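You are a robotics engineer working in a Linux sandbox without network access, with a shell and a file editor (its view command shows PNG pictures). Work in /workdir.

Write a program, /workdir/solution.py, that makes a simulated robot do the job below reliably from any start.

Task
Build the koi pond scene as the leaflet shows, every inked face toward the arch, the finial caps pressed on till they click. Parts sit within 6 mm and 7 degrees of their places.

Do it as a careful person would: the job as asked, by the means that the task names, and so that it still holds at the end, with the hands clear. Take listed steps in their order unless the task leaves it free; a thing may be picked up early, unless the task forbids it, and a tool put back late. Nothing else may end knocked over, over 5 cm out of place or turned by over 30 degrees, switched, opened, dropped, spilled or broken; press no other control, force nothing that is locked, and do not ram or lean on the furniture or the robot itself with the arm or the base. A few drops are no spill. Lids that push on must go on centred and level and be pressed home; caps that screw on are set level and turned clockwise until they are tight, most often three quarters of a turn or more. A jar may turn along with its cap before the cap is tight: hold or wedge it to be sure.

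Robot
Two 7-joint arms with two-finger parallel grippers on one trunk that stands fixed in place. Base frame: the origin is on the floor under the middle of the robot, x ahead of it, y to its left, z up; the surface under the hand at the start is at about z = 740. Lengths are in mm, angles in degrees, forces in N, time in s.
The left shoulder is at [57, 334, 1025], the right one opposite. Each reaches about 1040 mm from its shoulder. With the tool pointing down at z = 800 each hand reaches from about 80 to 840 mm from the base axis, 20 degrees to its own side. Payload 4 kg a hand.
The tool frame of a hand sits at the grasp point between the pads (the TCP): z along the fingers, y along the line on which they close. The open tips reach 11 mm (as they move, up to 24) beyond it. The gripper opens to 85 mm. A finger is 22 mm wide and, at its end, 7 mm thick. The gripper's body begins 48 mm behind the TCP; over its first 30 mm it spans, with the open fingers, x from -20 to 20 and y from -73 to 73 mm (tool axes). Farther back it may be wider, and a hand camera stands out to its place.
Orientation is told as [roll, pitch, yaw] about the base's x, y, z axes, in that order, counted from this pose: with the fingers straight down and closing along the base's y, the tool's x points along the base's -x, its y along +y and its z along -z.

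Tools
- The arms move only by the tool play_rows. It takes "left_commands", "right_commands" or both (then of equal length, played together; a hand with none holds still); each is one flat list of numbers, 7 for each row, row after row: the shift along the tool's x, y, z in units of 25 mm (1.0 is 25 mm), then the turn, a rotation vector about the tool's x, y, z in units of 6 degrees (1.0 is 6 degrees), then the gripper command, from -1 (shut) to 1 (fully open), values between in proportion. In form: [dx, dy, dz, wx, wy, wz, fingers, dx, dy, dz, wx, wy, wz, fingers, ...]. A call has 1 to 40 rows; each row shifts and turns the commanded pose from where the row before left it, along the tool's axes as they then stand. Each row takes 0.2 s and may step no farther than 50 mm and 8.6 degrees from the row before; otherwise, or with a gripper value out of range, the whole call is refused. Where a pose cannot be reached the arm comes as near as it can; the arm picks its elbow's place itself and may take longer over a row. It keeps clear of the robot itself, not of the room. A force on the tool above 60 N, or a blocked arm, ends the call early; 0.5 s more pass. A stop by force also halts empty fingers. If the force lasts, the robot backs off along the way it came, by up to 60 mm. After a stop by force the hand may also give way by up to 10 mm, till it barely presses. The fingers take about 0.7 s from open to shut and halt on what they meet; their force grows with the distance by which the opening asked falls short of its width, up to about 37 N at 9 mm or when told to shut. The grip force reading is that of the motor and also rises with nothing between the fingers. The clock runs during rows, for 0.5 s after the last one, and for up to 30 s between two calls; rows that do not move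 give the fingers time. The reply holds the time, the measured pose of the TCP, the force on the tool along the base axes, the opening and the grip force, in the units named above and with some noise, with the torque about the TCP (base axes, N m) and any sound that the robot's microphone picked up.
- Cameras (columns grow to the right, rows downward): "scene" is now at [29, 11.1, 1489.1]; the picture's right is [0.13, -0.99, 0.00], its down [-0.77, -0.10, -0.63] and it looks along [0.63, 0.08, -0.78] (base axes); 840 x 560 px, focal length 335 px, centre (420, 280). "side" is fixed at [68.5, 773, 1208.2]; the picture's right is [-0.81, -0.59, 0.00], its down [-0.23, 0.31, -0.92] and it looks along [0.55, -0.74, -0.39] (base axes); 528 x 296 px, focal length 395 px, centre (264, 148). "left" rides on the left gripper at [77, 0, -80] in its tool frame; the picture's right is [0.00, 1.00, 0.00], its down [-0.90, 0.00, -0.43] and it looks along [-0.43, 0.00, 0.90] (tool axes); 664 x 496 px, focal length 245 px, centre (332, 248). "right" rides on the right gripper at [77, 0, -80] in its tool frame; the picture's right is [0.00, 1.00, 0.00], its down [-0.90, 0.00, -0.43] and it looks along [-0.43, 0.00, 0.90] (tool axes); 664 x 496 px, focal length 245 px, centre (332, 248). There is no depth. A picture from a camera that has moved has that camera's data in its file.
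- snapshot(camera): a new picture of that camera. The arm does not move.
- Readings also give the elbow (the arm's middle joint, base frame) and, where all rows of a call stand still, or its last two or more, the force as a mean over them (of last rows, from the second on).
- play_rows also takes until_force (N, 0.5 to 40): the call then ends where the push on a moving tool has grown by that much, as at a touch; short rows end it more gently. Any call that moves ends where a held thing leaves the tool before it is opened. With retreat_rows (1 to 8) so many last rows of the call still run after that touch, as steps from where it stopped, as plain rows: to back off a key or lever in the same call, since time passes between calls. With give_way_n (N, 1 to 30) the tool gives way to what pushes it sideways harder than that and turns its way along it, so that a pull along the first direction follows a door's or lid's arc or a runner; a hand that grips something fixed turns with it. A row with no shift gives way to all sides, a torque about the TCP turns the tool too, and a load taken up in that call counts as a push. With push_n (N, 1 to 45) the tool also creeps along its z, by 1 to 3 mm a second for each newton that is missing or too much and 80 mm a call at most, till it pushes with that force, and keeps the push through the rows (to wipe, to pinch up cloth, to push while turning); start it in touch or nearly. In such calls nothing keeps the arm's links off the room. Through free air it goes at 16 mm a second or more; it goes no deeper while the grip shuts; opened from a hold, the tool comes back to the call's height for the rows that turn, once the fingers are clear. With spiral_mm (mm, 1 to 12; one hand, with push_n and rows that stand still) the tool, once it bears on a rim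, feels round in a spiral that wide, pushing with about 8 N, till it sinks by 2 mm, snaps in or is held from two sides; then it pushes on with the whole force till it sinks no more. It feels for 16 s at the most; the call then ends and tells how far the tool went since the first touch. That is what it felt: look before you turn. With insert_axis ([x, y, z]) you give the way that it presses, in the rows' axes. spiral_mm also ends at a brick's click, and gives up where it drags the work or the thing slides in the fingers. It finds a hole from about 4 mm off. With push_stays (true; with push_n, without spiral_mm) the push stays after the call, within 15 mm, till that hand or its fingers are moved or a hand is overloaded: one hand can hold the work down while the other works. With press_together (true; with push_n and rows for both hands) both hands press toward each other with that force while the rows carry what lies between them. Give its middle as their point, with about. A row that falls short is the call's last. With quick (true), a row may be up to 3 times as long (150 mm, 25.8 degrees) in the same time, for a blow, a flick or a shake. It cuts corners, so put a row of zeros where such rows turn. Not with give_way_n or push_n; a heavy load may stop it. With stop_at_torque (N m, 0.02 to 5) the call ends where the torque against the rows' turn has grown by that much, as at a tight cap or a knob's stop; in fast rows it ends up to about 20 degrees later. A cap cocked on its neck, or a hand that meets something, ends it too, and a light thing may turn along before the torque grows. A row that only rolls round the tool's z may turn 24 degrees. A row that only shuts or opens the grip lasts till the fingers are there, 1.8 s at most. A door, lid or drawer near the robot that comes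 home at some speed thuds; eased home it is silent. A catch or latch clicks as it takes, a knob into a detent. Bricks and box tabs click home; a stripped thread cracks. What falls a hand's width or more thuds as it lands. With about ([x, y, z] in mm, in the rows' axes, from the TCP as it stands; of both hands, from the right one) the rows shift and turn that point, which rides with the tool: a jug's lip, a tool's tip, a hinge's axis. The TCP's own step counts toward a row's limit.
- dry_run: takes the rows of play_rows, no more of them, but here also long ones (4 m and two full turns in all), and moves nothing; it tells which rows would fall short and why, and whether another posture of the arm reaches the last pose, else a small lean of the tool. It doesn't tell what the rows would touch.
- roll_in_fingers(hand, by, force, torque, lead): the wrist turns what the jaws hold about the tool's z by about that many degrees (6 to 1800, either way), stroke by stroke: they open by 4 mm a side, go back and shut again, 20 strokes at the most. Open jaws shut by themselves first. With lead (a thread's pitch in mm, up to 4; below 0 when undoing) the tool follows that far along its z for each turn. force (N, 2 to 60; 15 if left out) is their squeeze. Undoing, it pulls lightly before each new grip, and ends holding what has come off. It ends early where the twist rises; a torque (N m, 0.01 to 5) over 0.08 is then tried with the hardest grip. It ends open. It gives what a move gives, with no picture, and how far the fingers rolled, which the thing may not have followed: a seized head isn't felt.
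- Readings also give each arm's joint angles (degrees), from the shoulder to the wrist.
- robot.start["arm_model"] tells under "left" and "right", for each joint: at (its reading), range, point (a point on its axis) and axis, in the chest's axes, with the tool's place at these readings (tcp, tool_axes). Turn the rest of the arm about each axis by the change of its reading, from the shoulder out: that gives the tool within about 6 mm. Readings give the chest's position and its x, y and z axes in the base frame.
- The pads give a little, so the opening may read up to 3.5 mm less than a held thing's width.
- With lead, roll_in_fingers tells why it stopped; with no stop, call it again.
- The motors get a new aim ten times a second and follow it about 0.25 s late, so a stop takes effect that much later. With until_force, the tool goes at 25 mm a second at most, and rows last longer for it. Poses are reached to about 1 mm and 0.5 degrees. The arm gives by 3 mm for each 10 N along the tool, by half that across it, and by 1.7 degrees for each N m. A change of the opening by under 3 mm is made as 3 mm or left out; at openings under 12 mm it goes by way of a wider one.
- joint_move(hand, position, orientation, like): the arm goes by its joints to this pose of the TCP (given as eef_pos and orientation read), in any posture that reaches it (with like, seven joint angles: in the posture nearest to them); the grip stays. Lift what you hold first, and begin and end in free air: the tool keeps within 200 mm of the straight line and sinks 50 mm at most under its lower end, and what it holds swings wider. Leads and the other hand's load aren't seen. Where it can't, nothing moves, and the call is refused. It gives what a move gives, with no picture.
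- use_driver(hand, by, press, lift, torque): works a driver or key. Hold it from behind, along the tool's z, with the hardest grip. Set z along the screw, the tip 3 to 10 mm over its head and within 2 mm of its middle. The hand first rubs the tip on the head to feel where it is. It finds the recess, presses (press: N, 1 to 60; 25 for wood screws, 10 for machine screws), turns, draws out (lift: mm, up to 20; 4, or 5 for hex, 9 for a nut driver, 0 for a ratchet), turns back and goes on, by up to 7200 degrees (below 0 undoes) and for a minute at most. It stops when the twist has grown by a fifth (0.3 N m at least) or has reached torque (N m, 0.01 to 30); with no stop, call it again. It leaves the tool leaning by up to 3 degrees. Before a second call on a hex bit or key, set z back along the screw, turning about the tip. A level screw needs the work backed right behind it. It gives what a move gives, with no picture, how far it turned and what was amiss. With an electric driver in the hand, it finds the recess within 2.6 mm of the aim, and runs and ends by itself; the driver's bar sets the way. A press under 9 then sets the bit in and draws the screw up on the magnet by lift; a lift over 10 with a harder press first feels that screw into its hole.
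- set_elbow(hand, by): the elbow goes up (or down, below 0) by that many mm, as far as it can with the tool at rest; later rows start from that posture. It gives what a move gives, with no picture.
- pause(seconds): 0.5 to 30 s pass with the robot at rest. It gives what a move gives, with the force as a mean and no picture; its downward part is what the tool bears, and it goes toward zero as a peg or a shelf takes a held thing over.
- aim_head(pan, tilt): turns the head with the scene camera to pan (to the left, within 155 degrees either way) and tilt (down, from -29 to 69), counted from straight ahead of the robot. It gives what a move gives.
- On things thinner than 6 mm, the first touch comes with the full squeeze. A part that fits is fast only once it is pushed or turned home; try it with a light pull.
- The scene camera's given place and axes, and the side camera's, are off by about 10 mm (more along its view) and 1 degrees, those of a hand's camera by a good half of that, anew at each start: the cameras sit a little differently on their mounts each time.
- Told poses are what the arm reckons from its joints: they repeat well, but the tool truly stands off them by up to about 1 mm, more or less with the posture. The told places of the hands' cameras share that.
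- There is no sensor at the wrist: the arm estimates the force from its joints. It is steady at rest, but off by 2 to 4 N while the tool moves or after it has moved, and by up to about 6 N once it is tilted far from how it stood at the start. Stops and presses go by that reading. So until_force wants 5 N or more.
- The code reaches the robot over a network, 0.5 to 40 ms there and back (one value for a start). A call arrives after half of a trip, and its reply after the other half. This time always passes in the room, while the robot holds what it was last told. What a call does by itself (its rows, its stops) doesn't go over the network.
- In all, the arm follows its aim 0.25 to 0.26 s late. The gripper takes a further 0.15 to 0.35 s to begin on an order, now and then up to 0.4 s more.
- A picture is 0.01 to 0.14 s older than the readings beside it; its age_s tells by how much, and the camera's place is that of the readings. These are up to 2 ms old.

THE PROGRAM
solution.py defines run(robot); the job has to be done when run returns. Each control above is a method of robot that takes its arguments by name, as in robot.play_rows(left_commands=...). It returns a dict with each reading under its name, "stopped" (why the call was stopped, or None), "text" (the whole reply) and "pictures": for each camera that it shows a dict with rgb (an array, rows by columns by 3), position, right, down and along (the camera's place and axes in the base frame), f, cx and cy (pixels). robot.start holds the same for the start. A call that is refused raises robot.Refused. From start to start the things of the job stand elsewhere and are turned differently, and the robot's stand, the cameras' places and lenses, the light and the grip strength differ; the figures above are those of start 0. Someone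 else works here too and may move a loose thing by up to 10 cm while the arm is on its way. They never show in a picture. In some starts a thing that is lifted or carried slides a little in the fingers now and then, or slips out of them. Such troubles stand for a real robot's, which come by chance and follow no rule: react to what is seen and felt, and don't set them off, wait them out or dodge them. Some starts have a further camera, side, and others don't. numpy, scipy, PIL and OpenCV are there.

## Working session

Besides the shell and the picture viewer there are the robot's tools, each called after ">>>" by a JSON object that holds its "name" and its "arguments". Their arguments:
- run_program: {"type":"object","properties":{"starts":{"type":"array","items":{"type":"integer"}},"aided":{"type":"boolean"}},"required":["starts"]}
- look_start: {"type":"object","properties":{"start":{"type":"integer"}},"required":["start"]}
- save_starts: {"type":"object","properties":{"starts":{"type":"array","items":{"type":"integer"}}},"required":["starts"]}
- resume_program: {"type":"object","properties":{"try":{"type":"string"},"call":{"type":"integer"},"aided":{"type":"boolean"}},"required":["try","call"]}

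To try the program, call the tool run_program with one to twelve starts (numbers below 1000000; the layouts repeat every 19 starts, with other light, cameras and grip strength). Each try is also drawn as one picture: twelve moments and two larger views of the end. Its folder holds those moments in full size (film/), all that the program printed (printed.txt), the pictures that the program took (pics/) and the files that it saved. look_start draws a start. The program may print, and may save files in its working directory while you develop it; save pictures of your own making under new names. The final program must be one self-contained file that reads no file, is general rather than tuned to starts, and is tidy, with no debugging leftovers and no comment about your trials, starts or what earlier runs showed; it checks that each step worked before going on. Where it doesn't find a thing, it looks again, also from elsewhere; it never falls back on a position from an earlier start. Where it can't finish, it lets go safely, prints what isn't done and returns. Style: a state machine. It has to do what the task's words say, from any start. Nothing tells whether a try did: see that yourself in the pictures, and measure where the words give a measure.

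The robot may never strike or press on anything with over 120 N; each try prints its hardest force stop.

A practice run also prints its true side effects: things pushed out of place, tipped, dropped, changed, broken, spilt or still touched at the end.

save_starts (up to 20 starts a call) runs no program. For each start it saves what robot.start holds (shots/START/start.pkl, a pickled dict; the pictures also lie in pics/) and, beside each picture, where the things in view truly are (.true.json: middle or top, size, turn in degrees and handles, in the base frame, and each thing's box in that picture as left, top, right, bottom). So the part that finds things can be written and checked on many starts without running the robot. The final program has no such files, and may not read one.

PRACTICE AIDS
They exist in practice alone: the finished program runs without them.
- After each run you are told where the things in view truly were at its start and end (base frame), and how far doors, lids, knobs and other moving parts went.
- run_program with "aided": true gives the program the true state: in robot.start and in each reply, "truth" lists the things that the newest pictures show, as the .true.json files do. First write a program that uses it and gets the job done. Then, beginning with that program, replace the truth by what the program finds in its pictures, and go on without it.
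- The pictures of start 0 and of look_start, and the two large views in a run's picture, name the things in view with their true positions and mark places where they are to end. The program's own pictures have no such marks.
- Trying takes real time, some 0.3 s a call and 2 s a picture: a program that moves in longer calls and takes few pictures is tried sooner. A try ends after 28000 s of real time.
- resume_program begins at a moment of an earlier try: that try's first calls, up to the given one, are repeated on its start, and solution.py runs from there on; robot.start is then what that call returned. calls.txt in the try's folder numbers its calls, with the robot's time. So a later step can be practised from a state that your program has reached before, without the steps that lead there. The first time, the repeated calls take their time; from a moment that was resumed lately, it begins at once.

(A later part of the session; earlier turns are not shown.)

```bash
cd /workdir; cat src/f_eyes.py
```

```text
# ---------------------------------------------------------------- looking for things

FOUND = 0.42                                  # the score from which a match counts
ANY_WAY = np.full(6, 4.0)                     # how a loose thing may be moved for a closer fit
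ON_GROUND = np.array([3, 3, 0, 0, 0, 3.0])    # the same if it lies at a known height


class Scout:
    """Finds the base and the parts with the hands' cameras."""
    RACK_VIEWS = [(-10, 250, (330, 45, 0)), (60, 280, (230, 50, -10)), (20, 250, (300, 35, 20)), (-50, 250, (300, 55, -20)), (0, 300, (420, 50, 0))]
    GROUND_VIEWS = [(-150, -120, (330, 65, 0)), (130, -250, (300, 75, 0)), (-150, 150, (330, 65, 0)), (-120, -380, (330, 70, 0)),
                    (0, -130, (280, 80, 0)), (0, 140, (280, 80, 0)), (50, -420, (330, 70, 0)), (0, 400, (330, 70, 0))]

    def __init__(self, scene, pilot):
        self.scene, self.pilot, self.rig = scene, pilot, scene.rig

    def look_at(self, point, spots, subject=None):
        """Pictures of a point from the free hand on its side."""
        arm = self.rig.left if put(inv(self.scene.base), point)[1] > 60 else self.rig.right
        poses = [looking(point, *spot) for spot in spots]
        if self.scene.holder is arm or min(arm.slack(T) for T in poses) < min(self.rig.other(arm).slack(T) for T in poses) - 150:
            arm = self.rig.other(arm)
        self.pilot.make_room(arm, *poses)
        return [view for view in (self.pilot.watch(arm, point, spot, subject) for spot in spots) if view]

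    def seek(self, views, part, turns, low, high, free=ANY_WAY):
        """The part's pose within a region, as Model.sweep takes it, or None."""
        hidden = self.scene.sight(part)
        pose, score = part.model.seek(views, turns, low, high, free, hidden, [self.scene.taken(view, part) for view in views])
        return part.model.faced(views, pose, hidden) if score > part.sure else None

    def scan_rack(self, side):
        """Finds the parts that stand in the rack on one side of the base; gives those that it found."""
        parts = [part for part in self.scene.parts if isinstance(part, Cutout) and part.side == side and self.scene.pose(part) is None]
        for x, y, spot in self.RACK_VIEWS:
            if all(part.seen is not None for part in parts):
                break
            for view, part in itertools.product(self.look_at(put(self.scene.base, (x, y * side, 35)), [spot]), parts[::-1]):
                if part.seen is None:
                    part.seen = self.find_standing(view, part)
        found = [part for part in parts if part.seen is not None]
        for first, second in itertools.combinations(found, 2):
            if first.model is second.model and first.seen[1, 3] > second.seen[1, 3]:
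                first.seen, second.seen = second.seen, first.seen     # the outer twin goes to the far seat
        return found

    def find_standing(self, view, part):
        """Where a part stands in its rack, or None."""
        taken = cKDTree([pose[:3, 3] for _, pose in self.scene.known()] or [(0, 0, 0)])
        batches = [self.scene.base @ twist(mesh(x + span(-45, 45, 2.5), part.side * (y + span(-45, 45, 2.5)), -RACK, 0, 0, 0))
                   for x in (-160, -70, 20, 110) for y in (175, 265, 355)]
        batches = [poses[taken.query(poses[:, :3, 3])[0] > 35] for poses in batches]
        pose, score = part.shown.match([view], batches, np.array([3, 3, 0, 0, 0, 0]), self.scene.sight(part, self.scene.top - RACK))
        return pose if score > FOUND else None

    def scan_ground(self, views):
        """Looks for the beam and the caps from one place after the other, till all are known."""
        for x, y, spot in views:
            parts = [part for part in self.scene.parts if len(part.rests) and self.scene.pose(part) is None]
            point = put(self.scene.base, (x, y, -BASE_SIZE[2]))
            for view, part in itertools.product(self.look_at(point, [spot]) if parts else (), parts):
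                reach = np.array([150, 230, 0]) + part.model.size / 2 * np.array([1, 1, 0])
                part.seen = self.seek([view], part, part.rests, point - reach, point + reach, ON_GROUND)

    def find_leaflet(self):
        """Measures where the leaflet stands; till then the hands keep far from it."""
        base, corner = self.scene.base, leaflet_corner()
        for view, y in itertools.product(self.look_at(put(base, (160, -190, 0)), [(300, 72, 0)]), span(-280, -100, 30)):
            batches = [base @ twist(mesh(span(115, 210, 2), y + span(-15, 15, 2), MAT[0, 2], 0, 0, yaw)) @ spin(y=30) for yaw in span(-6, 6, 2)]
            pose, score = corner.match([view], batches, np.array([3, 3, 1, 0.3, 0.3, 1]), lambda view, X: np.zeros(len(X), bool))
            if score > 0.58:
                self.scene.leaflet = inv(base) @ pose, 4
                return

    def find_again(self, view, part, reach):
        """Looks for a part within some mm of where it was last seen, at the same height; True if it is there."""
        loose, R, steps = part.strayed or len(part.rests), part.seen[:3, :3], span(-reach, reach, 1.5)
        free = ON_GROUND * (1, 1, 1, 1, 1, 1 if loose else 0.1)
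        rise = 0 if loose else self.scene.top - RACK - part.seen[2, 3]
        pose, score = part.shown.match([view], [twist(mesh(steps, steps, rise, 0, 0, 0)) @ part.seen], np.r_[free[:3] @ R ** 2, free[3:] @ R ** 2],
                                       self.scene.sight(part, -np.inf if loose else self.scene.top - RACK))
        if score > FOUND:
            part.seen = pose
        return score > FOUND

    def find_in_rack(self, part):
        """Takes a close look at a part in its rack; True if it is there."""
        spots = (220, 45, 0), (250, 55, -25 * part.side)
        return any(self.find_again(view, part, 12) for spot in spots for view in self.look_at(put(part.seen, part.model.middle), [spot], part))

    def find_loose(self, part, point):
        """The pose of a part that lies, leans or stands about a point, or None."""
        distance, ground = np.clip(part.model.size + 170, 200, 280), self.scene.top + MAT[0, 2]
        spots = [(distance, 82, 0), (distance, 52, 55), (distance, 35, 0), (distance, 52, -55)][:4 if part.strayed else 2]
        views = self.look_at(np.r_[point[:2], ground + (40 if part.strayed else 15)], spots)
        reach = 100 + part.model.size / 2
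        if len(views) < 2:
            return None
        for low, high in ((-2, 60), (60, 170)) if part.strayed else ((-1, 11),):
            pose = self.seek(views, part, part.attitudes() if part.strayed else part.rests, np.r_[point[:2] - reach, ground + low],
                             np.r_[point[:2] + reach, ground + high], ANY_WAY if part.strayed else ON_GROUND + (0, 0, 3, 0, 0, 0))
            if pose is not None:
                return pose
        return None

    def find_seated(self, view, part):
        """Where a picture shows the part at its seat, or None."""
        seat, hidden = self.scene.base @ part.seat, self.scene.sight(part, self.scene.top)
        low, high = (part.model.match([view], [seat @ twist(mesh(0, span(-3, 3, 1.5), heights, 0, 0, 0))], part.play, hidden)
                     for heights in (0, span(4, 14, 2)))
        pose, score = high if high[1] > low[1] + 0.15 else low
        return pose if score > FOUND else None

    def gauge(self, views):
        """Measures how far the held part has slid between the fingers."""
        part, tool, hidden = self.scene.held, self.scene.holder.pose, self.scene.sight(self.scene.held, self.scene.top)
        pad = shift(z=TIP - 8)
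        step = np.clip(200 / part.model.size, 1, 5)
        for far, wide in (4.5, 3 * step), (18, 24):
            slides = span(-far, far, 1.5 if far < 5 else 2)
            batches = [tool @ pad @ twist(mesh(slides, 0, slides, 0, roll, 0)) @ inv(self.scene.grasp @ pad) for roll in span(-wide, wide, step)]
            pose, score = part.model.match(views, batches, part.play, hidden)
            if score > FOUND + (0.1 if far < 5 else 0):
                self.scene.grasp = inv(part.model.faced(views, pose, hidden) if part.strayed else pose) @ tool
                return
        raise Trouble(f'the {part.name} is not seen in the fingers')

    def gauge_afresh(self, views):
        """Measures how the held part sits in the fingers, however it may have tipped."""
        part, tool = self.scene.held, self.scene.holder.pose
        pose = self.scene.pose(part)
        X = put(pose, part.model.cloud)
        turns = turn(mesh(*[(-10, 0, 10)] * 3))[:, None] @ turn(np.outer(span(-75, 75, 15), tool[:3, 1])) @ pose[:3, :3]
        margin = part.model.size / 2
        pose = self.seek(views, part, turns.reshape(-1, 3, 3), X.min(0) - margin, np.r_[X.max(0)[:2] + margin, X[:, 2].min() + 40])
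        if pose is None:
            raise Trouble(f'the {part.name} is not seen in the fingers')
        self.scene.grasp = inv(pose) @ tool
```

```bash
cd /workdir; cat src/g_job.py
```

```text
# ---------------------------------------------------------------- the job

HOVER = 14.0                                  # how high a part waits over its hole
SLOT_TRIES = [(0, 0), (1.4, 0), (-1.4, 0), (0, 1.4), (0, -1.4), (2.8, 0), (-2.8, 0)]
PEG_TRIES = [(0, 0), (-3, 0), (3, 0), (0, 3), (0, -3), (-6, 0), (-3, 3), (-3, -3), (3, 3), (3, -3), (-9, 0), (6, 0)]
MOST_FAILURES = 8                             # with one part
MOST_STEPS = 50                               # at one go


class Job:
    """The state machine: each state is a method that returns the next state."""

    def __init__(self, robot):
        self.rig = Rig(robot)
        self.scene = Scene(self.rig)
        self.pilot = Pilot(self.scene)
        self.scout = Scout(self.scene, self.pilot)
        self.tracker = self.rig.tracker
        self.part = self.arm = self.hold = self.offset = self.about = None
        self.steps = self.misses = self.clicks = 0

    def run(self):
        state = self.find_base
        while state:
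            try:
                self.steps += 1
                if self.steps > MOST_STEPS:
                    raise Trouble(f'the {self.part.name} takes too many steps')
                state = state()
            except (Trouble, self.rig.robot.Refused) as trouble:
                state = self.recover(trouble)

    @property
    def planner(self):
        return Planner(self.scene, self.part)

    @property
    def seat(self):
        return self.scene.base @ self.part.seat @ spin(z=self.about)

    @property
    def height(self):
        """How far the held part is above its seat."""
        return (inv(self.seat) @ self.scene.pose(self.part))[2, 3]

    def over_seat(self, height, offset=(0, 0)):
        """The tool's pose with the part's lower end that high over its hole."""
        return self.seat @ shift(*offset, self.part.depth + height) @ self.scene.grasp

    def shun(self, arm, T, text):
        """The trouble to raise when something goes wrong at a pose, which later plans then avoid."""
        self.part.shunned.append((arm, T))
        return Trouble(text)

    # ---- getting to know the table

    def find_base(self):
        for arm in self.rig.arms:
            arm.grip(OPEN)
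            home = self.pilot.lay_by(arm)
            arm.swing(home, arm.posture(home, EASY)[0])
        for arm, x, y in [(self.rig.right, 560, 0), (self.rig.left, 520, 150), (self.rig.right, 450, -200), (self.rig.left, 650, 250)]:
            view = self.pilot.watch(arm, (x, y, 760), (430, 65, 0))
            rough = view and find_base(view, 765)
            if rough is not None:
                self.tracker.place_base(rough)
                self.tracker.update(arm, view)
                if self.tracker.agrees:
                    return self.survey
            self.tracker.placed = False
            self.pilot.park(arm)
        raise Trouble('the base is not to be seen')

    def survey(self):
        """Each hand calibrates itself on the base and finds the parts on its side."""
        for arm in self.rig.right, self.rig.left:
            for spot in (280, 62, 0), (290, 45, -50 * arm.side), (250, 35, 20 * arm.side), (230, 30, -15 * arm.side):
                self.watch_base(arm, spot)
            found = self.scout.scan_rack(arm.side)
            if found:
                self.scene.outline_rack(found)
            if arm is self.rig.right:
                self.scout.scan_ground(Scout.GROUND_VIEWS[:2])
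                self.scout.find_leaflet()
            for y, lean in (40, 50), (0, 15):
                if self.pilot.reach(arm, [self.scene.base @ pinch(y * arm.side, 110, lean, arm.side)], OPEN):
                    arm.look()
            self.pilot.park(arm)
        return self.choose

    def watch_base(self, arm, spot):
        """Looks at the base, and finds it anew if it has been moved."""
        if self.pilot.watch(arm, self.scene.base[:3, 3], spot) and self.tracker.lost:
            self.tracker.loosen(50, 10)
            self.pilot.watch(arm, self.scene.base[:3, 3], (330, 70, 0))

    # ---- finding and taking a part

    def choose(self):
        """The next part of the leaflet; one that keeps failing waits for the others of its stage."""
        missing = [part for part in self.scene.parts if not part.seated]
        ready = [part for part in missing if part.failures < MOST_FAILURES and all(other.stage in (0, part.stage) for other in missing if other.stage < part.stage)]
        self.part, self.steps, self.misses = min(ready, key=lambda part: (part.stage, part.failures // 4), default=None), 0, 0
        return self.locate if self.part else self.finish

    def locate(self):
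        """Takes a close look at where the part should be."""
        part = self.part
        if part.seen is not None:
            part.near = put(part.seen, part.model.middle)
            if not part.strayed and not len(part.rests):
                if self.scout.find_in_rack(part):
                    return self.plan
                part.lose(part.near)
        part.seen = None if part.near is None else self.scout.find_loose(part, part.near)
        return self.search if part.seen is None else self.plan

    def search(self):
        """Looks for the part from more and more places."""
        part = self.part
        if len(part.rests):
            self.scout.scan_ground(Scout.GROUND_VIEWS)
        elif not part.strayed:
            self.scout.scan_rack(part.side)
        if part.seen is not None and self.steps < 10:
            return self.locate
        part.lose(put(self.scene.base, (0, 250 * getattr(part, 'side', -1), 0)) if part.near is None else part.near)
        for step in [(0, 0, 0), (-140, 0, 0), (0, 140, 0), (0, -140, 0), (120, 0, 0)][part.failures % 2:]:
            part.seen = self.scout.find_loose(part, part.near + step)
            if part.seen is not None:
                return self.plan
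        part.failures += 2
        raise Trouble(f'the {part.name} is not to be seen')

    def plan(self):
        """Chooses the hand and the hold that leave the most room."""
        part = self.part
        if not isinstance(part, Cap) and any(max(apart(twin, self.scene.base @ part.seat)) < 3 for twin in part.twins(part.seen)):
            return self.tick_off
        choice = self.planner.taking(part.seen)
        if choice is None:
            part.failures += 1
            raise Trouble(f'there is no way to hold the {part.name}')
        self.arm, self.hold, part.seen, self.offset = choice
        return self.pick

    def pick(self):
        part, arm, hold = self.part, self.arm, self.hold
        opening = min(hold.width + part.spare, OPEN)
        in_view = hold.width > Cutout.width + 1 and (part.strayed or len(part.rests))

        def before(distance):
            return backed(part.seen @ hold.pose @ shift(y=self.offset), hold, distance)
        self.pilot.make_room(arm, before(0), before(60))
        if not self.pilot.travel(arm, [before(60 if in_view else 22 if hold.kind == 'usual' else 40)], opening, then=[before(0)]):
            raise self.shun(arm, before(0), f'the {part.name} is out of reach')
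        if abs(arm.opening - opening) > 2:
            arm.grip(opening)
        if in_view:
            if not self.scout.find_again(arm.look(), part, 6) and self.misses < 2:
                self.misses += 1
                return self.locate
            arm.go(before(22), step=12)
        if hold.kind == 'edges':              # down to what it lies on, then up by as much as the tips sink in closing
            sink = tip_at(hold.width) - tip_at(opening)
            arm.steer(before(-6 - sink), step=3, until_force=6)
            arm.steer(arm.pose @ shift(z=-sink))
        else:
            arm.steer(before(0), step=5, until_force=12)
        depth = (inv(before(0)) @ arm.pose)[2, 3]
        if apart(before(0), arm.pose)[0] > 4 and depth < 0:
            arm.steer(before(30), step=8)
            part.lose(part.near)
            raise self.shun(arm, before(0), f'the fingers met something at the {part.name}')
        arm.grip(0)
        leeway = 5 if hold.kind in ('edges', 'aside') else 0
        if not max(hold.width - 4 - leeway, 1) < arm.opening < hold.width + 2.5 + leeway:
            arm.grip(opening)
            arm.steer(before(30), step=8)
            raise Trouble(f'the fingers missed the {part.name}')
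        self.scene.take(part, arm, hold.pose @ shift(z=depth * (hold.kind == 'edges')))
        part.shown, self.misses = part.model, 0
        came = arm.go(shift(z=TAB + 8) @ arm.pose, step=4 if part.strayed else 6)
        self.scene.check_hold()
        if not came:
            raise Trouble(f'the {part.name} did not come up')
        return self.consider

    # ---- taking it in another way

    def consider(self):
        """Goes on to the seat if the part can be set in as it is held."""
        planner = self.planner
        self.about = planner.best(planner.seatings(self.arm, self.hold._replace(pose=self.scene.grasp)))
        return self.regrip if self.about is None else self.carry

    def regrip(self):
        return self.set_down if isinstance(self.part, Cap) else self.present

    def present(self):
        """Holds the part out to the other hand, which measures how it sits."""
        part, taker = self.part, self.rig.other(self.arm)
        self.pilot.park(taker)
        choice = self.planner.meeting()
        if choice is None:
            raise Trouble(f'the hands cannot meet at the {part.name}')
        if not self.pilot.travel(self.arm, [choice[2] @ self.scene.grasp]):
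            raise self.shun(self.arm, choice[2] @ self.scene.grasp, f'the {part.name} cannot be held out')
        pose, grasp = self.scene.pose(part), self.scene.grasp
        x, y, _ = (pose @ choice[1])[:3, 1]
        azimuth = np.degrees(np.arctan2(y, x) if x + y * self.arm.side > 0 else np.arctan2(-y, -x))
        spots = (230, 20, azimuth + 25 * self.arm.side), (230, 40, azimuth - 25 * self.arm.side)
        views = [view for view in (self.pilot.watch(taker, put(pose, part.model.middle), spot, part) for spot in spots) if view]
        if len(views) < 2:
            raise Trouble(f'the free hand cannot see the {part.name}')
        self.scout.gauge_afresh(views)
        return self.present if apart(grasp, self.scene.grasp)[1] > 25 else self.hand_over

    def hand_over(self):
        part, giver, taker, planner = self.part, self.arm, self.rig.other(self.arm), self.planner
        choice = planner.best(planner.meetings(lambda T: [(0, self.scene.pose(part))]))
        if choice is None:
            raise Trouble(f'the free hand cannot take the {part.name}')
        hold, T, pose = choice
        opening = hold.width + 20
        if not self.pilot.travel(taker, [pose @ T @ shift(z=-60)], opening, then=[pose @ T]):
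            raise self.shun(taker, pose @ T, f'the free hand cannot get to the {part.name}')
        taker.grip(opening)
        self.scene.check_hold()
        if taker.go(pose @ T, step=5, until_force=8):
            taker.grip(0)
        if not max(hold.width - 4, 1) < taker.opening < hold.width + 2.5:
            taker.grip(opening)
            taker.steer(pose @ T @ shift(z=-60), step=10)
            raise self.shun(taker, pose @ T, f'the free hand missed the {part.name}')
        giver.grip(min(self.scene.width + 12, OPEN))
        self.scene.take(part, taker, hold.pose)
        self.arm, self.hold = taker, hold
        giver.go(giver.pose @ shift(z=-70), step=10)
        self.pilot.park(giver)
        return self.consider

    def set_down(self):
        """Lays the part on the mat."""
        part, arm, pose = self.part, self.arm, self.planner.resting()
        self.pilot.park(self.rig.other(arm))
        if pose is None or not self.pilot.travel(arm, [shift(z=25) @ pose @ self.scene.grasp], then=[pose @ self.scene.grasp]):
            raise Trouble(f'there is no place for the {part.name}')
        arm.steer(shift(z=-6) @ pose @ self.scene.grasp, step=3, until_force=6)
        self.scene.check_hold()
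        self.let_go()
        part.seen, part.strayed = pose, not len(part.rests) or pose[2, 2] > 0.5
        return self.locate if part.failures < MOST_FAILURES else self.choose

    def let_go(self):
        self.arm.grip(min(self.scene.width + 9.5, OPEN))
        self.scene.held = self.scene.holder = None
        self.arm.go(shift(z=25) @ self.arm.pose, step=8)

    # ---- setting it in

    def carry(self):
        if not self.part.spots:
            self.pilot.park(self.rig.other(self.arm))
        self.pilot.make_room(self.arm, self.over_seat(12), self.over_seat(80), between(self.arm.pose, self.over_seat(80), 0.7))
        if not self.pilot.travel(self.arm, [self.over_seat(HOVER)], then=[self.over_seat(-self.part.depth)]):
            raise self.shun(self.arm, self.over_seat(0), f'there is no way to the seat of the {self.part.name}')
        return self.feel if isinstance(self.part, Cap) else self.align

    def align(self):
        """The free hand measures how the part hangs over its seat."""
        part, observer, grasp = self.part, self.rig.other(self.arm), self.scene.grasp
        self.tracker.loosen(0.4, 0.15)
        own = self.arm.look()
        point = put(self.seat, (0, 0, np.clip(part.model.high[2] / 3, 10, 25)))
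        views = [view for view in (self.pilot.watch(observer, point, spot, part) for spot in part.spots) if view]
        self.scene.check_hold()
        if not views:
            raise Trouble('the free hand cannot see the seat')
        if self.tracker.lost:
            self.pilot.travel(self.arm, [self.pilot.lay_by(self.arm, self.arm.pose)])
            self.watch_base(observer, (280, 62, 0))
            self.pilot.park(observer)
            return self.consider
        self.scout.gauge(views + [own] * isinstance(part, Beam))
        return self.consider if max(apart(grasp, self.scene.grasp)) > 7 else self.insert

    def lower(self, offset, start, end):
        """Comes down over the seat till the part touches something or is at the end height; gives its height."""
        arm, depth = self.arm, self.part.depth
        arm.steer(self.over_seat(start + 2, offset), step=4, angle=2)
        for _ in range(4):
            miss = put(self.seat, (*offset, 0)) - put(self.scene.pose(self.part), (0, 0, min(self.part.model.low[2], 0)))
            if norm(miss[:2]) < 0.55:
                break
            arm.steer(shift(*0.75 * miss[:2], (depth + start - self.height) / 2) @ arm.pose)
        arm.steer(shift(z=end - self.height) @ arm.pose, step=2, until_force=6)
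        self.scene.check_hold()
        return self.height

    def lift(self):
        self.arm.steer(shift(z=self.part.depth + HOVER - self.height) @ self.arm.pose, step=4)
        self.scene.check_hold()

    def insert(self):
        part = self.part
        if self.lower(SLOT_TRIES[self.misses % len(SLOT_TRIES)], 3, 0.8) < part.depth - 5:
            if not isinstance(part, Post):
                self.scout.gauge([self.rig.other(self.arm).look()])
            ends = put(inv(self.seat) @ self.scene.pose(part), mesh(0, (part.model.low[1], part.model.high[1]), 0))
            if ends[:, 2].max() < part.depth - 5:
                return self.release
        self.misses += 1
        self.lift()
        if self.misses % 9 == 0:
            raise Trouble(f'the {part.name} does not go in')
        return self.align

    def feel(self):
        """Finds the peg by touch: a cap sinks much deeper where it slips over it."""
        self.arm.look()
        self.clicks, heights = self.rig.clicks, []
        for offset in PEG_TRIES:
            heights.append(self.lower(offset, 10, -1))
            best = int(np.argmin(heights))
            if heights[best] < max(*heights, self.part.depth + 1.5) - 3.5:
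                if best < len(heights) - 1:
                    self.lift()
                    self.lower(PEG_TRIES[best], 10, -1)
                return self.press
            self.lift()
        raise Trouble(f'the {self.part.name} does not find its peg')

    def press(self):
        """Presses a cap on till it clicks."""
        if self.rig.clicks == self.clicks:
            self.arm.steer(shift(z=-25) @ self.arm.pose, step=1.5, until_force=25)
            self.arm.steer(self.arm.pose)
        self.scene.check_hold()
        return self.release

    def release(self):
        self.let_go()
        self.part.seated = True
        return self.press_home if isinstance(self.part, Cap) and self.rig.clicks == self.clicks else self.check

    def press_home(self):
        """Presses from above, with the fingertips on the shoulder of a cap that has not clicked."""
        part, arm = self.part, self.arm
        poses = [self.scene.base @ part.seat @ shift(z=40) @ spin(z=yaw) @ DOWN @ shift(z=-TIP) for yaw in (0, 90 * arm.side)]
        if self.pilot.travel(arm, poses, 10):
            arm.grip(10)
            for force in 25, 38:
                if self.rig.clicks == self.clicks:
                    arm.steer(self.scene.base @ part.seat @ shift(z=5) @ frame(R=arm.pose[:3, :3]) @ shift(z=-TIP), step=1.5, until_force=force)
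                    arm.steer(shift(z=15) @ arm.pose, step=5)
        if self.rig.clicks == self.clicks:
            part.lose(put(self.seat, part.model.middle))
            raise Trouble(f'the {part.name} does not click')
        return self.check

    def check(self):
        """Makes sure that the part stands in its seat."""
        part, observer = self.part, self.rig.other(self.arm) if self.part.spots else self.arm
        self.tracker.filled.add(part.hole)
        point = put(self.seat, part.model.middle)
        pose = self.scout.find_seated(observer.look(), part)
        for spot in (240, 40, 25 * observer.side), (240, 25, -20 * observer.side):
            if pose is None:
                view = self.pilot.watch(observer, point, spot, part)
                pose = view and self.scout.find_seated(view, part)
        if pose is None:
            part.strayed = True
            pose = self.scout.find_loose(part, point)
        if pose is None:
            print(f'The {part.name} went in by the feel of it, but is not to be seen.')
        elif not isinstance(part, Cap) and apart(pose, self.seat)[0] > 4.5 or apart(pose, self.seat)[0] > 15:
            self.tracker.filled.discard(part.hole)
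            part.lose(put(pose, part.model.middle))
            raise Trouble(f'the {part.name} is not in its seat')
        return self.tick_off

    def tick_off(self):
        self.part.seated = True
        self.tracker.filled.add(self.part.hole)
        return self.choose

    # ---- trouble and the end

    def recover(self, trouble):
        """Tries again, with another grip if need be; in the end the part is laid aside."""
        print(f'Trouble: {trouble}.')
        part, self.steps = self.part, 0
        if part is None:
            print('The scene is not built.')
            return None
        part.failures += 1
        if self.scene.held is None:
            return self.choose
        if part.failures > MOST_FAILURES + 2:
            return self.give_up
        if part.failures >= MOST_FAILURES:
            return self.set_down
        return self.consider if part.failures % 2 and not isinstance(part, Cap) else self.regrip

    def give_up(self):
        """Lowers the part onto whatever lies below it."""
        self.arm.steer(shift(z=-300) @ self.arm.pose, step=5, until_force=6)
        self.part.seen = self.scene.pose(self.part)
        self.let_go()
        return self.choose

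    def finish(self):
        self.part = None
        for arm in self.rig.arms:
            self.pilot.park(arm)
        missing = [part.name for part in self.scene.parts if not part.seated]
        print('Not done: ' + ', '.join(missing) if missing else 'The scene is built.')


def run(robot):
    Job(robot).run()
```

```bash
cd /workdir; cat dev/sk.py dev/lf.py dev/rec.py dev/mk.py dev/ed.py; ls runs/019_start11 | head -80
```

```text
from dd import *
from h1 import show
def load(f):
    d=pickle.load(open(glob.glob('/workdir/runs/'+f)[0],'rb')); r=types.SimpleNamespace(start={**d['start'],**d['state']},c=0,t=0,n=0,Refused=KeyError)
    job=ns['_load'](Job(r),d); ns['_J'][0]=job; ns['_LOG'][0]=io.StringIO(); ns['_SEEKS']=False; views=[]
    for w in d.get('views',[]):
        v=View.__new__(View); vars(v).update(w); views.append(v)
    return job,views,d
if __name__=='__main__':
    ims=[]
    for f in sys.argv[1:]:
        job,views,d=load(f); ims+=show(views,job.part.model,d['found'][0],'%s %.2f'%(d['part'],d['found'][1]),size=330)
    save(grid(ims,4),'sk')
def runviews(run):
    P=pics(run); out=[]
    with open(glob.glob('/workdir/runs/%s/views.pkl'%run)[0],'rb') as f:
        while True:
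            try: w,B=pickle.load(f)
            except EOFError: break
            v=View.__new__(View); vars(v).update(w); v.rgb=np.float32(P[v.n-1]); v.base=B; out.append(v)
    return out
def plan_view(v,B,z,x0=-220,x1=260,y0=-420,y1=380,s=1.5):
    xs=x1-np.arange(int((x1-x0)*s))/s; ys=y1-np.arange(int((y1-y0)*s))/s
    im=np.uint8(v.pick(v.project(put(B,mesh(xs,ys,z))).reshape(len(xs),len(ys),2),method=cv2.INTER_CUBIC).clip(0,255))
    for x in range(-400,400,20):
        for y in range(-500,500,20): cv2.circle(im,(int((y1-y)*s),int((x1-x)*s)),2 if x%100==0 and y%100==0 else 1,(255,0,255) if x%100 and y%100 else (0,0,255),-1)
    return im
from sk import *
ims=[]
def test(job,v,name):
    model,base=leaflet_corner(),job.scene.base; t=time.time()
    batches = [base @ twist(mesh(span(115, 210, 2), span(-290, -100, 2), MAT[0, 2], 0, 0, yaw)) @ spin(y=30) for yaw in span(-6, 6, 2)]
    pose,score=model.match([v],batches,np.array([3,3,1,.3,.3,1]),lambda v,X:np.zeros(len(X),bool)); print(name,'%.2f'%score,rel(pose),put(inv(base)@pose,(0,0,0)),'%.1f'%(time.time()-t))
    im=np.uint8(v.rgb).copy()
    for q in v.project(put(pose,model.outline(v,pose,job.scene.sight(model))[0])): cv2.circle(im,np.int32(q),1,(255,0,255),-1)
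    ims.append(im[::-1,::-1])
    X=put(pose,mesh(0,span(-205,205,3),(4,))); print('   ink',np.median(v.colours(X[None])[0][v.inside(v.project(X))],0))
for run in '018_start3','018_start1':
    V=runviews(run); job,_,d=load(run+'/ck7*')if run[-1]=='1' else load(run+'/ck8*')
    for k in (5,6,8) if run[-1]=='3' else (5,6,1): test(job,V[k],run+' %d'%k)
save(grid(ims,3),'a')


# ---- development recorder
import pickle as _pk, time as _tm, sys as _sys, traceback as _tb
np.set_printoptions(precision=2, suppress=True, linewidth=200)
class Rec:
    def __init__(s, robot):
        s.r = robot; s.start = robot.start; s.Refused = robot.Refused; s.f = open('log.pkl', 'wb'); s.n = 0; s.t = 0; s.c = 0
        _pk.dump(('start', {}, {k: v for k, v in robot.start.items() if k != 'pictures'}), s.f)
    def __getattr__(s, name):
        def f(**kw):
            s.c += 1
            try: r = getattr(s.r, name)(**kw)
            except s.r.Refused as e:
                _pk.dump((name, kw, str(e)), s.f); raise
            s.t = r.get('time_s', s.t); q = dict(r)
            if name == 'snapshot':
                s.n += 1
                q['pictures'] = {c: {**p, 'rgb': cv2.imencode('.png', np.asarray(p['rgb']))[1]} for c, p in r['pictures'].items()}
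            _pk.dump((name, kw, q), s.f); s.f.flush()
            return r
        return f
_LOG = [None]; _J = [None]; _MATCHES = []; _T0 = _tm.time()
def note(*a):
    r = _J[0].rig.robot
    print('%4d %6.1f' % (r.c, r.t), *a, file=_LOG[0]); _LOG[0].flush()
def rel(T):
    D = inv(_J[0].scene.base) @ T; return np.r_[D[:3, 3], turn_of(D)]
def _hook(cls, name, after=None, before=None):
    f = getattr(cls, name)
    def g(self, *a, **k):
        if before: before(self, *a, **k)
        r = f(self, *a, **k)
        if after: after(self, r, *a, **k)
        return r
    g.__name__ = name; setattr(cls, name, g)
def _m(self, r, views, *a, **k):
    J = _J[0]; n = ([p.name for p in J.scene.parts if self in (p.model, p.shown)] + ['leaflet'])[0].split('left ')[-1]
    _MATCHES.append((J.rig.robot.n, self, views, r[0], r[1], a[-1], n)); note('    match', n, len(views), '%.2f' % r[1], rel(r[0]))
    if len(_MATCHES) > 3 and not _KEEP: del _MATCHES[0]
_KEEP = False
def _look(self, r):
    t = self.rig.tracker; r.n = self.rig.robot.n
    if _SEEKS: _pk.dump(({k: v for k, v in vars(r).items() if k != 'rgb'}, t.base), open('views.pkl', 'ab'))
    note('  look', self.name, '#%d' % r.n, t.support, t.expected, t.x[38:], 'err', put(self.error, self.told[:3, 3]) - self.told[:3, 3], 'q', self.read('joint angles').round().astype(int))
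def _call(self, r, tool, **k):
    t = r['text']; snd = [l for l in t.split('\n') if 'sound' in l.lower() or 'heard' in l.lower() or 'click' in l.lower() or 'thud' in l.lower()]
    h = k.get('hand') or ('left' if 'left_commands' in k else 'right')
    if r['stopped'] or snd or tool == 'joint_move' or 'push_n' in k or 'until_force' in k:
        note('   ', tool, h, {a: b for a, b in k.items() if 'commands' not in a and a not in ('position', 'orientation', 'like', 'hand')}, str(r['stopped'])[:90], snd, 'F', r[h + '_wrist_force'], 'op', r[h + '_opening'], 'z', r[h + '_eef_pos'][2], 'q', np.round(r[h + '_joint angles']).astype(int))
def _grip(self, r, w):
    if w < 80: note('    grip', self.name, w, self.opening, self.read('grasp_force'))
def _state(n):
    def b(self, *a):
        x = ''
        if self.scene.held is not None and self.about is not None:
            D = inv(self.seat) @ self.scene.pose(self.part); x = np.r_[D[:3, 3], turn_of(D)]
        note(n.upper(), self.part.name if self.part else '', *a, x, 'real %d' % (_tm.time() - _T0))
    _hook(Job, n, before=b)
def _plan(self, r):
    if r == self.pick: note('  plan', self.arm.name, self.hold.kind, 'w %.1f' % self.hold.width, 'off', self.offset, 'tips', put(self.hold.pose, (0, 0, TIP)), 'z', (self.part.seen @ self.hold.pose)[:3, 2], 'part', rel(self.part.seen))
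def _cons(self, r): note('  about', self.about)
def _gauge(self, r, *a, **k):
    J = _J[0]; D = inv(self.scene.grasp @ inv(J.hold.pose)); E = inv(self.scene.base @ J.part.seat) @ self.scene.pose(J.part)
    note('  gauge slide', np.r_[D[:3, 3], turn_of(D)], 'at', np.r_[E[:3, 3], turn_of(E)])
def _route(self, r, arm, goal, *a, **k):
    if r is None: note('    no route', arm.name, rel(goal)[:3] if arm.rig.tracker.placed else '', 'slack %.0f' % arm.slack(goal))
def _seek(self, r, views, *a, **k):
    J = _J[0]; n = [p.name for p in J.scene.parts if self in (p.model, p.shown)][0].split('left ')[-1]
    _MATCHES.append((J.rig.robot.n, self, views, r[0], r[1], a[-2], n)); note('    seek', n, len(views), '%.2f' % r[1], rel(r[0]), 'low %.1f' % (put(r[0], self.cloud)[:, 2].min() - J.scene.top + 20), 'real %d' % (_tm.time() - _T0))
    if not _KEEP: _pk.dump(dict(views=[dict(vars(v)) for v in views], args=a[:4], part=n, found=r, **_snap(J)), open('seek%d_%d.pkl' % (J.rig.robot.c, len(_MATCHES)), 'wb')) if _SEEKS and len(views) > 1 else None
_SEEKS = True
_hook(Model, 'match', _m); _hook(Model, 'seek', _seek); _hook(Arm, 'look', _look); _hook(Rig, 'call', _call); _hook(Arm, 'grip', _grip); _hook(Job, 'plan', _plan); _hook(Job, 'consider', _cons); _hook(Scout, 'gauge', _gauge); _hook(Scout, 'gauge_afresh', _gauge); _hook(Pilot, 'route', _route)
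for _n in 'find_base survey search locate plan pick consider carry align insert release feel recover finish check press press_home present set_down hand_over give_up inspect'.split():
    if hasattr(Job, _n): _state(_n)
_PF = 'seen near strayed seated failures'.split()
def _snap(self):
    r = self.rig.robot; t = self.tracker; P = self.scene.parts
    return dict(tr={k: v for k, v in vars(t).items() if k != 'hidden'}, parts=[{**{k: getattr(p, k) for k in _PF}, 'plain': p.shown is p.model} for p in P], racks=self.scene.racks, leaflet=self.scene.leaflet,
             arms=[(a.aim, a.width) for a in self.rig.arms], start={k: v for k, v in r.start.items() if k != 'pictures'}, state={k: v for k, v in self.rig.state.items() if k != 'pictures'},
             index=P.index(self.part) if self.part else None, arm=self.arm and self.arm.name, hold=self.hold and tuple(self.hold), offset=self.offset, about=self.about, held=self.scene.held is not None, sgrasp=self.scene.grasp, swidth=self.scene.width)
def _ckpt(self):
    _pk.dump(_snap(self), open('ck%d.pkl' % self.rig.robot.c, 'wb'))
for _n in 'choose carry align feel consider plan hand_over'.split():
    if hasattr(Job, _n): _hook(Job, _n, before=_ckpt)
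RESUME = None
def _load(job, d):
    vars(job.tracker).update(d['tr']); job.scene.racks = d['racks']; job.scene.leaflet = d.get('leaflet', job.scene.leaflet)
    for p, f in zip(job.scene.parts, d['parts']):
        vars(p).update({k: f[k] for k in _PF})
        if f['plain']: p.shown = p.model
    for a, (aim, w) in zip(job.rig.arms, d['arms']): a.aim, a.width = aim, w
    job.part = None if d['index'] is None else job.scene.parts[d['index']]; job.arm = d['arm'] and getattr(job.rig, d['arm']); job.hold, job.offset, job.about = d['hold'] and Hold(*d['hold']), d['offset'], d['about']
    if d['held']: job.scene.held, job.scene.holder, job.scene.grasp, job.scene.width = job.part, job.arm, d['sgrasp'], d['swidth']
    return job
def _restore(robot):
    import glob
    d = _pk.load(open(glob.glob('/workdir/runs/%s/ck%d.pkl' % RESUME)[0], 'rb'))
    r = Rec(robot); r.start = {**d['start'], **d['state']}; r.c = RESUME[1]; r.f.seek(0); r.f.truncate(); _pk.dump(('start', {}, r.start), r.f)
    return _load(Job(r), d)
def go_on(job, state):
    job.find_base = getattr(job, state); job.run()
def setup(job): pass
def run(robot):
    _LOG[0] = open('notes.txt', 'w'); job = _J[0] = _restore(robot) if RESUME else Job(Rec(robot)); setup(job)
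    try: main(job)
    except Exception: _tb.print_exc(file=_LOG[0]); _LOG[0].flush(); print(_tb.format_exc()[-600:])
def main(job): job.run()
import sys; sys.path.insert(0,'/workdir/dev')
from logv import source
s=source(sys.argv[1] if len(sys.argv)>1 else None); compile(s,'s','exec'); open('/workdir/solution.py','w').write(s)
def sub(f,a,b,c=1):
    f='/workdir/'+f; s=open(f).read(); assert s.count(a)>=1,(f,a); open(f,'w').write(s.replace(a,b) if c==0 else s.replace(a,b,c))
calls.txt
ck106.pkl
ck113.pkl
ck120.pkl
ck130.pkl
ck137.pkl
ck144.pkl
ck149.pkl
ck163.pkl
ck176.pkl
ck184.pkl
ck188.pkl
ck206.pkl
ck218.pkl
ck231.pkl
ck235.pkl
ck245.pkl
ck257.pkl
ck277.pkl
ck281.pkl
ck502.pkl
ck522.pkl
ck535.pkl
ck539.pkl
ck549.pkl
ck80.pkl
ck84.pkl
ck91.pkl
ck96.pkl
film
film.png
log.pkl
notes.txt
pics
printed.txt
seek176_8.pkl
seek218_9.pkl
seek257_10.pkl
seek352_11.pkl
seek369_13.pkl
seek385_15.pkl
seek401_17.pkl
seek436_19.pkl
seek436_20.pkl
seek454_21.pkl
seek454_22.pkl
seek475_23.pkl
seek475_24.pkl
seek502_25.pkl
seek502_26.pkl
seek522_27.pkl
solution.py
views.pkl
```

```bash
cd /workdir; cat dev/fake.py dev/fd.py dev/j3.py dev/j1.py
```

```text
"""kinematic stand-in: python fake.py start [seed]"""
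import sys, pickle, types, time
from logv import *
OFF=[(0,0),(-50,-50),(0,-100),(0,50),(-100,-100),(-50,-100),(0,-100),(0,-100),(-50,0),(50,-50),(50,-100),(-100,0),(-150,-50),(-50,0),(-100,0),(-50,50),(-50,0),(-100,-150),(0,50)]
RACKPOS={'left reed':(85,-335),'right reed':(85,-175),'sky':(85,255),'blue wave':(25,255),'teal wave':(-35,255),'green wave':(-95,255),'pebbles':(-155,255),'white koi':(10,-165),'yellow koi':(10,-250),'orange koi':(10,-335),'red koi':(-65,-335),'left lily':(-65,-250),'right lily':(-65,-170),'left post':(85,-282),'right post':(85,-228)}
LEAF={3:(173,-192),11:(133,-190),13:(145,-205),15:(135,-252)}
CAPS={3:[(-117,-335,240),(133.8,-243.4,208)],11:[(-120,-250,30),(130,-214,0)],13:[(-120,-250,130),(180,-335,270)],15:[(-120,-250,200),(165,-295,270)]}
def play(s,seed=0,job=None,caps=None,only=None,prep=None):
    ns={}; d='/workdir/tmp/f%d_%d'%(s,seed); os.makedirs(d,exist_ok=True); os.chdir(d)
    exec(compile(source(job).replace("def _ckpt(self):","def _ckpt(self):\n    return"),'sol','exec'),ns); g=types.SimpleNamespace(**ns); rng=np.random.default_rng(seed*100+s)
    put,shift,spin,inv,frame,norm=g.put,g.shift,g.spin,g.inv,g.frame,g.norm
    st=pickle.load(open('/workdir/shots/%d/start.pkl'%s,'rb')); B=shift(615+OFF[s][0],100+OFF[s][1],769)
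    body=g.Rig(types.SimpleNamespace(start=st)); kit=g.kit(); T={}
    for p in kit:
        if p.name in RACKPOS: T[p.name]=B@shift(*RACKPOS[p.name],-3)
    T['beam']=B@shift(-150-10*rng.random(),rng.uniform(-20,20),-20)@spin(z=rng.choice([0,0,-15,20]))
    caps=caps or CAPS.get(s)
    for k,n in enumerate(('left cap','right cap')):
        while True:
            c=caps[k] if caps else (rng.uniform(-180,-95),rng.uniform(-340,-150),rng.uniform(0,360)) if k==0 or rng.random()<.75 else (rng.uniform(130,200),rng.uniform(-320,-215),rng.uniform(0,360))
            T[n]=B@shift(*c[:2],-20 if c[0]<115 else -29)@spin(z=c[2])@shift(z=9.7)@frame(R=kit[-1].rests[0]); X=put(inv(B)@T[n],kit[-1].model.cloud)
            if caps or ((X[:,0].max()<-85.5 or X[:,0].min()>115) and (k==0 or norm((T[n]-T['left cap'])[:3,3])>38)): break
    models={p.name:p.model for p in kit}
    class Fake:
        class Refused(Exception): pass
        def __init__(f):
            f.start=st; f.t=0; f.q={a.name:a.read('joint angles') for a in body.arms}; f.T={a.name:a.chain(f.q[a.name])[0] for a in body.arms}; f.op={'left':85.,'right':85.}; f.held={}; f.drop=None; f.floor=-29
            f.start={**st,**f.reply()}
        def reply(f,text='',stopped=None):
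            r={'time_s':f.t,'text':text,'stopped':stopped,'chest position':st['chest position'],'chest axes':st['chest axes']}
            for n in f.q:
                r.update({n+'_eef_pos':f.T[n][:3,3].round(2),n+'_orientation':g.Rotation.from_matrix((f.T[n]@g.DOWN)[:3,:3]).as_euler('xyz',degrees=True),n+'_joint angles':f.q[n],n+'_opening':round(f.op[n],1),n+'_wrist_force':np.zeros(3),n+'_grasp_force':0})
            return r
        def step(f,n,q,goal):
            a=getattr(body,n); low,high=a.model['range'].T
            for k in range(25):
                tool,points,axes=a.chain(q); miss=np.r_[goal[:3,3]-tool[:3,3],5*g.turn_of(goal@inv(tool))]
                if norm(miss)<.1: return q,True
                J=np.vstack([np.radians(np.cross(axes,tool[:3,3]-points)).T,5*axes.T]); w=np.clip(np.minimum(q-low,high-q)/25,.02,1)
                undo=w[:,None]*J.T@inv(J*w@J.T+.02*np.eye(6)); ease=(np.clip(low+25-q,0,None)-np.clip(q-high+25,0,None))*.1*(k==0); s=undo@miss+ease-undo@J@ease
                q=np.clip(q+s/max(1,np.abs(s).max()/10),low,high)
            return q,norm(miss)<3
        def meets(f,n,q):
            def bones(n,q):
                tool,P,_=getattr(body,n).chain(q); W=put(tool,(0,0,-309)); E=P[3]; return np.vstack([np.linspace(E,W,9),np.linspace(W,put(tool,(0,0,-110)),5)])
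            o='left' if n=='right' else 'right'; return g.cKDTree(bones(o,f.q[o])).query(bones(n,q))[0].min()<112
        def rows(f,kw):
            n='left' if 'left_commands' in kw else 'right'; return n,np.reshape(kw[n+'_commands'],(-1,7))
        def dry_run(f,**kw):
            n,rows=f.rows(kw); q,A=f.q[n],f.T[n]
            if len(rows)>40: raise f.Refused('long')
            for r in rows:
                Z=A@g.twist(np.r_[r[:3]*25,r[3:6]*6]); m=int(max(norm(r[:3])*25/40,norm(r[3:6])*6/8))+1
                for t in np.arange(1,m+1)/m:
                    q,ok=f.step(n,q,g.between(A,Z,t))
                    if not ok or f.meets(n,q): return f.reply('would fall short')
                A=Z
            return f.reply('ok')
        def play_rows(f,until_force=None,**kw):
            n,rows=f.rows(kw); A=f.T[n]; text=''; f.t+=.5
            assert len(rows)<=40 and norm(rows[:,:3],axis=1).max()<=2 and norm(rows[:,3:6],axis=1).max()*6<=8.6
            for r in rows:
                A=A@g.twist(np.r_[r[:3]*25,r[3:6]*6]); f.t+=.2
                if n in f.held and 'cap' in f.held[n][0] and until_force and r[:3]@A[2,:3]<0:
                    P=inv(B)@A@f.held[n][1]
                    if P[2,2]>.99 and 110<P[2,3]<133: 
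                        text='heard: snap' if until_force>15 else ''; return f.reply(text,'force')
                if until_force and n not in f.held and r[:3]@A[2,:3]<0 and put(inv(B)@A,g.mesh(0,(-f.op[n]/2,f.op[n]/2),g.tip_at(f.op[n])))[:,2].min()<f.floor:
                    f.T[n]=shift(z=f.floor-put(inv(B)@A,g.mesh(0,(-f.op[n]/2,f.op[n]/2),g.tip_at(f.op[n])))[:,2].min())@A; return f.reply(text,'force')
                if f.drop and n in f.held and f.drop(f,n): f.held.pop(n); f.op[n]=0; return f.reply(text,'the held thing left the tool')
                q,ok=f.step(n,f.q[n],A); f.q[n]=q; f.T[n]=getattr(body,n).chain(q)[0] if not ok else A
                if not ok: return f.reply('short','short')
                w=(r[6]+1)*42.5
                if n in f.held:
                    T[f.held[n][0]]=f.T[n]@f.held[n][1]
                    if w>f.op[n]:
                        name=f.held.pop(n)[0]; P=inv(B)@T[name]
                        if put(P,models[name].cloud)[:,2].min()<-18: T[name]=shift(z=-20-put(P,models[name].cloud)[:,2].min())@T[name]
                    else: continue
                if w<f.op[n]:
                    for name,m in sorted(models.items(),key=lambda x:norm(put(T[x[0]],x[1].middle)-f.T[n][:3,3])):
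                        X=put(inv(f.T[n])@T[name],m.cloud); X=X[(abs(X[:,0])<11)&(X[:,2]<g.tip_at(w if w>30 else 20)+.5)&(X[:,2]>-14)&(abs(X[:,1])<f.op[n]/2)]
                        if len(X) and np.ptp(X[:,1])>w: w=np.ptp(X[:,1]); f.held[n]=(name,inv(f.T[n])@T[name]); break
                f.op[n]=w
            return f.reply(text)
        def joint_move(f,hand,position,orientation,like):
            goal=frame(position,g.Rotation.from_euler('xyz',orientation,degrees=True).as_matrix())@g.DOWN; q,e=getattr(body,hand).posture(goal,np.array(like))
            if e<0 or f.meets(hand,q): raise f.Refused('no')
            f.q[hand],f.T[hand]=q,goal; f.t+=8
            if hand in f.held: T[f.held[hand][0]]=goal@f.held[hand][1]
            return f.reply()
        def pause(f,seconds): f.t+=seconds+.5; return f.reply()
        def snapshot(f,camera):
            C=f.T[camera]@g.CAMERA; return {**f.reply(),'pictures':{camera:dict(rgb=np.zeros((496,664,3),np.uint8),position=C[:3,3],right=C[:3,0],down=C[:3,1],along=C[:3,2],f=245.,cx=332,cy=248)}}
    F=Fake()
    def update(self,arm,view):
        self.support=self.expected=100; self.x[38:]=np.r_[B[:3,3],0]
    g.Tracker.update=update; ns['find_base']=lambda v,t:np.r_[B[:3,3],0]
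    def seen(model,view,P,hid):
        n=len(model.outline(view,P,hid)[0]); return .8 if n>.3*len(model.contour(put(inv(P),view.eye))[0]) else .1
    def names(model): return [p.name for p in ns['_J'][0].scene.parts if model in (p.model,p.shown)]
    def match(self,views,batches,free,hid):
        C=np.vstack(batches); N=names(self)
        if not N: return (B@shift(*LEAF.get(s,(160,-200)),-29)@spin(y=30),.8)
        d=[norm(C[:,:3,3]-T[n][:3,3],axis=1).min() for n in N]; P=T[N[int(np.argmin(d))]]; return (P,seen(self,views[0],P,hid)) if min(d)<8 else (C[0],0.)
    g.Model.match=match; ns['_hook'](g.Model,'match',ns['_m'])
    def seek(self,views,turns,low,high,free,hid,taken):
        J=ns['_J'][0]; best=(frame(low),0.)
        for n in names(self):
            X=put(T[n],self.cloud); P=T[n]
            if any(p is not J.part and p.model is self and norm((P-Q)[:3,3])<5 for p,Q in J.scene.known()): continue
            if (X[:,:2].min(0)>low[:2]).all() and (X[:,:2].max(0)<high[:2]).all() and low[2]-(2 if len(views)>1 else 10)<X[:,2].min()<high[2]+2 and np.mean([seen(self,v,P,hid) for v in views])>.44:
                if (len(turns)>100 or abs(turns[0][2]@P[2,:3])>.9): best=(P,.8)
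        return best
    g.Model.seek=seek; ns['_SEEKS']=False; ns['_hook'](g.Model,'seek',ns['_seek']); g.Flat.faced=lambda self,views,pose,hid:pose
    g.Model.refine=lambda self,views,pose,free,hid:pose
    class R:
        def __init__(r,f): r.f=io.BytesIO(); r.start=f.start; r.Refused=f.Refused; r.n=r.c=r.t=0
        def __getattr__(r,name):
            def call(**kw): r.c+=1; x=getattr(F,name)(**kw); r.t=F.t; r.n+=name=='snapshot'; return x
            return call
    ns['Rec']=R
    if only:
        def setup(job):
            for k,p in enumerate(job.scene.parts):
                if k not in only and k<max(only): p.seated=True; T[p.name]=B@p.seat
                elif k not in only: p.failures=99
            for side in 1,-1: job.scene.racks.append((B,np.array([(-85,-360,-20),(105,-145,-3.)] if side<0 else [(-175,175,-20),(105,335,-3.)])))
        ns['setup']=setup
    if prep: prep(ns,T,B,F)
    out=io.StringIO(); t0=time.time()
    with contextlib.redirect_stdout(out): ns['run'](F)
    N=open('notes.txt').read()
    print(s,seed,'t %.0f'%F.t,'real %.0f'%(time.time()-t0),'swings',N.count('joint_move'),'noroute',N.count('no route'),'|',out.getvalue().split('Not done')[0].replace('Trouble: ','').replace('\n',' | ')[:500],[p.name for k,p in enumerate(ns['_J'][0].scene.parts) if not p.seated and (not only or k in only)],flush=True)
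    return ns
if __name__=='__main__':
    for s in eval(sys.argv[1]+','): play(s,int(sys.argv[2]) if len(sys.argv)>2 else 0,only=eval(sys.argv[3]) if len(sys.argv)>3 else None)
"""drop recovery in the stand-in: python fd.py cases [layout]"""
from fake import *
ORDER=['left reed','right reed','sky','blue wave','orange koi','white koi','teal wave','yellow koi','red koi','green wave','left lily','right lily','pebbles','left post','right post','beam','left cap','right cap']
FILES=sorted(glob.glob('/workdir/runs/*/drop_*.pkl'),key=lambda f:(f.split('/')[3],ORDER.index(f.split('drop_')[1][:-4].replace('_',' ').rstrip('0123456789'))))
def one(k,s):
    d=pickle.load(open(FILES[k],'rb')); P=np.linalg.inv(d['base'])@pickle.load(open('/workdir/tmp/g%d.pkl'%k,'rb'))[0]; i=ORDER.index(d['part'])
    def prep(ns,T,B,F):
        def drop(f,n):
            J=ns['_J'][0]
            if J.about is None or ns['norm']((T[d['part']]-B@P)[:2,3])>60 and J.height>45 and not hasattr(f,'n'): f.n=1; return False
            if not hasattr(f,'n'): return False
            f.drop=None; T[d['part']]=B@P; lose=J.part.lose
            J.part.lose=lambda near,c=[0]:(lose(near if c[0] else ns['put'](B@P,J.part.model.middle)+(15,-20,40)),c.__setitem__(0,1)); return True
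        F.drop=drop
        setup=ns['setup']
        def setup2(job):
            setup(job)
            for p,(a,b) in zip(job.scene.parts[:i],d['parts']):
                if not b: p.seated=False; p.failures=99; T[p.name]=ns['shift'](z=-999)
        if DROPSET: ns['setup']=setup2
    print(k,d['part'],np.round(P[:3,3]),'nx',P[:3,0].round(2),end=' ')
    play(s,100+k,only=[i],prep=prep)
    N=open('notes.txt').read().split('slipped out')[-1]
    print('      ',' '.join(l.split()[2].lower() if l.split()[2]!='plan' else '('+' '.join(l.split()[3:5])+')' for l in N.split('\n')[1:] if len(l.split())>2 and (l.split()[2].isupper() or l.split()[2]=='plan'))[:400],flush=True)
DROPSET=True
if __name__=='__main__':
    for k in eval(sys.argv[1]): one(k,int(sys.argv[2]) if len(sys.argv)>2 else 0)
DROP={'left reed':.75,'blue wave':.45,'white koi':.55,'yellow koi':.5,'green wave':.8,'left lily':.35,'pebbles':.3,'left post':.45}
DROP2={'right reed':.3,'sky':.5,'orange koi':.6,'teal wave':.65,'red koi':.8,'right lily':.7,'right post':.8}
def setup(job):
    carry=job.carry; insert=job.insert
    def shots(part,p):
        arm=job.arm; sets=[]
        a=job.rig.right if (inv(job.scene.base)@np.r_[p,1])[1]<40 else job.rig.left
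        job.pilot.park(job.rig.other(a))
        for spot in (290,70,0),(290,55,-55),(290,55,55),(280,35,0):
            v=job.pilot.watch(a,np.r_[p[:2],job.scene.top]+(25,0,0),spot)
            if v: sets.append(dict(vars(v)))
        _pk.dump(dict(views=sets,part=part.name,fell=p,base=job.scene.base,parts=[(q.seen,q.seated) for q in job.scene.parts],racks=job.scene.racks),open('drop_%s.pkl'%part.name.replace(' ','_'),'wb'))
        job.failures[part]=9
        return job.choose
    def drop():
        part=job.part; p=middle(part,job.scene.pose(part)); job.arm.grip(part.width+12); job.scene.held=job.scene.holder=part.seen=None
        job.arm.go(shift(z=40)@job.arm.pose,step=15)
        return shots(part,p)
    def c():
        D=DROP if job.scene.base[0,3]<540 else DROP2
        if job.part.name not in D: return carry()
        job.make_room(job.arm, job.over_seat(12), job.over_seat(80))
        path=job.pilot.route(job.arm,job.over_seat(HOVER),job.arm.opening)
        if path is None: return drop()
        A=job.arm.pose; L=[apart(a,b)[0] for a,b in zip([A]+path,path)]; s=D[job.part.name]*sum(L)
        for T,l in zip(path,L):
            if s<l:
                rows=job.arm.rows(job.arm.aim,[inv(job.arm.error)@between(A,T,s/l)],30,8)
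                for r in rows[-2:]: r[6]=-.6
                job.arm.play(rows); job.arm.aim=job.arm.told; return drop()
            job.arm.go(T,step=30); s-=l; A=T
    job.carry=c
    job.insert=lambda: drop() if job.misses>3 else insert()
    rec=job.recover
    def r(t):
        if job.part and job.part.fell is not None and job.failures[job.part]<9: print('NATURAL',t); return shots(job.part,job.part.fell)
        return rec(t)
    job.recover=r
    for p in job.scene.parts[15:]: job.failures[p]=9
def setup(job):
    for p in job.scene.parts[:13]: p.failures = 99
```

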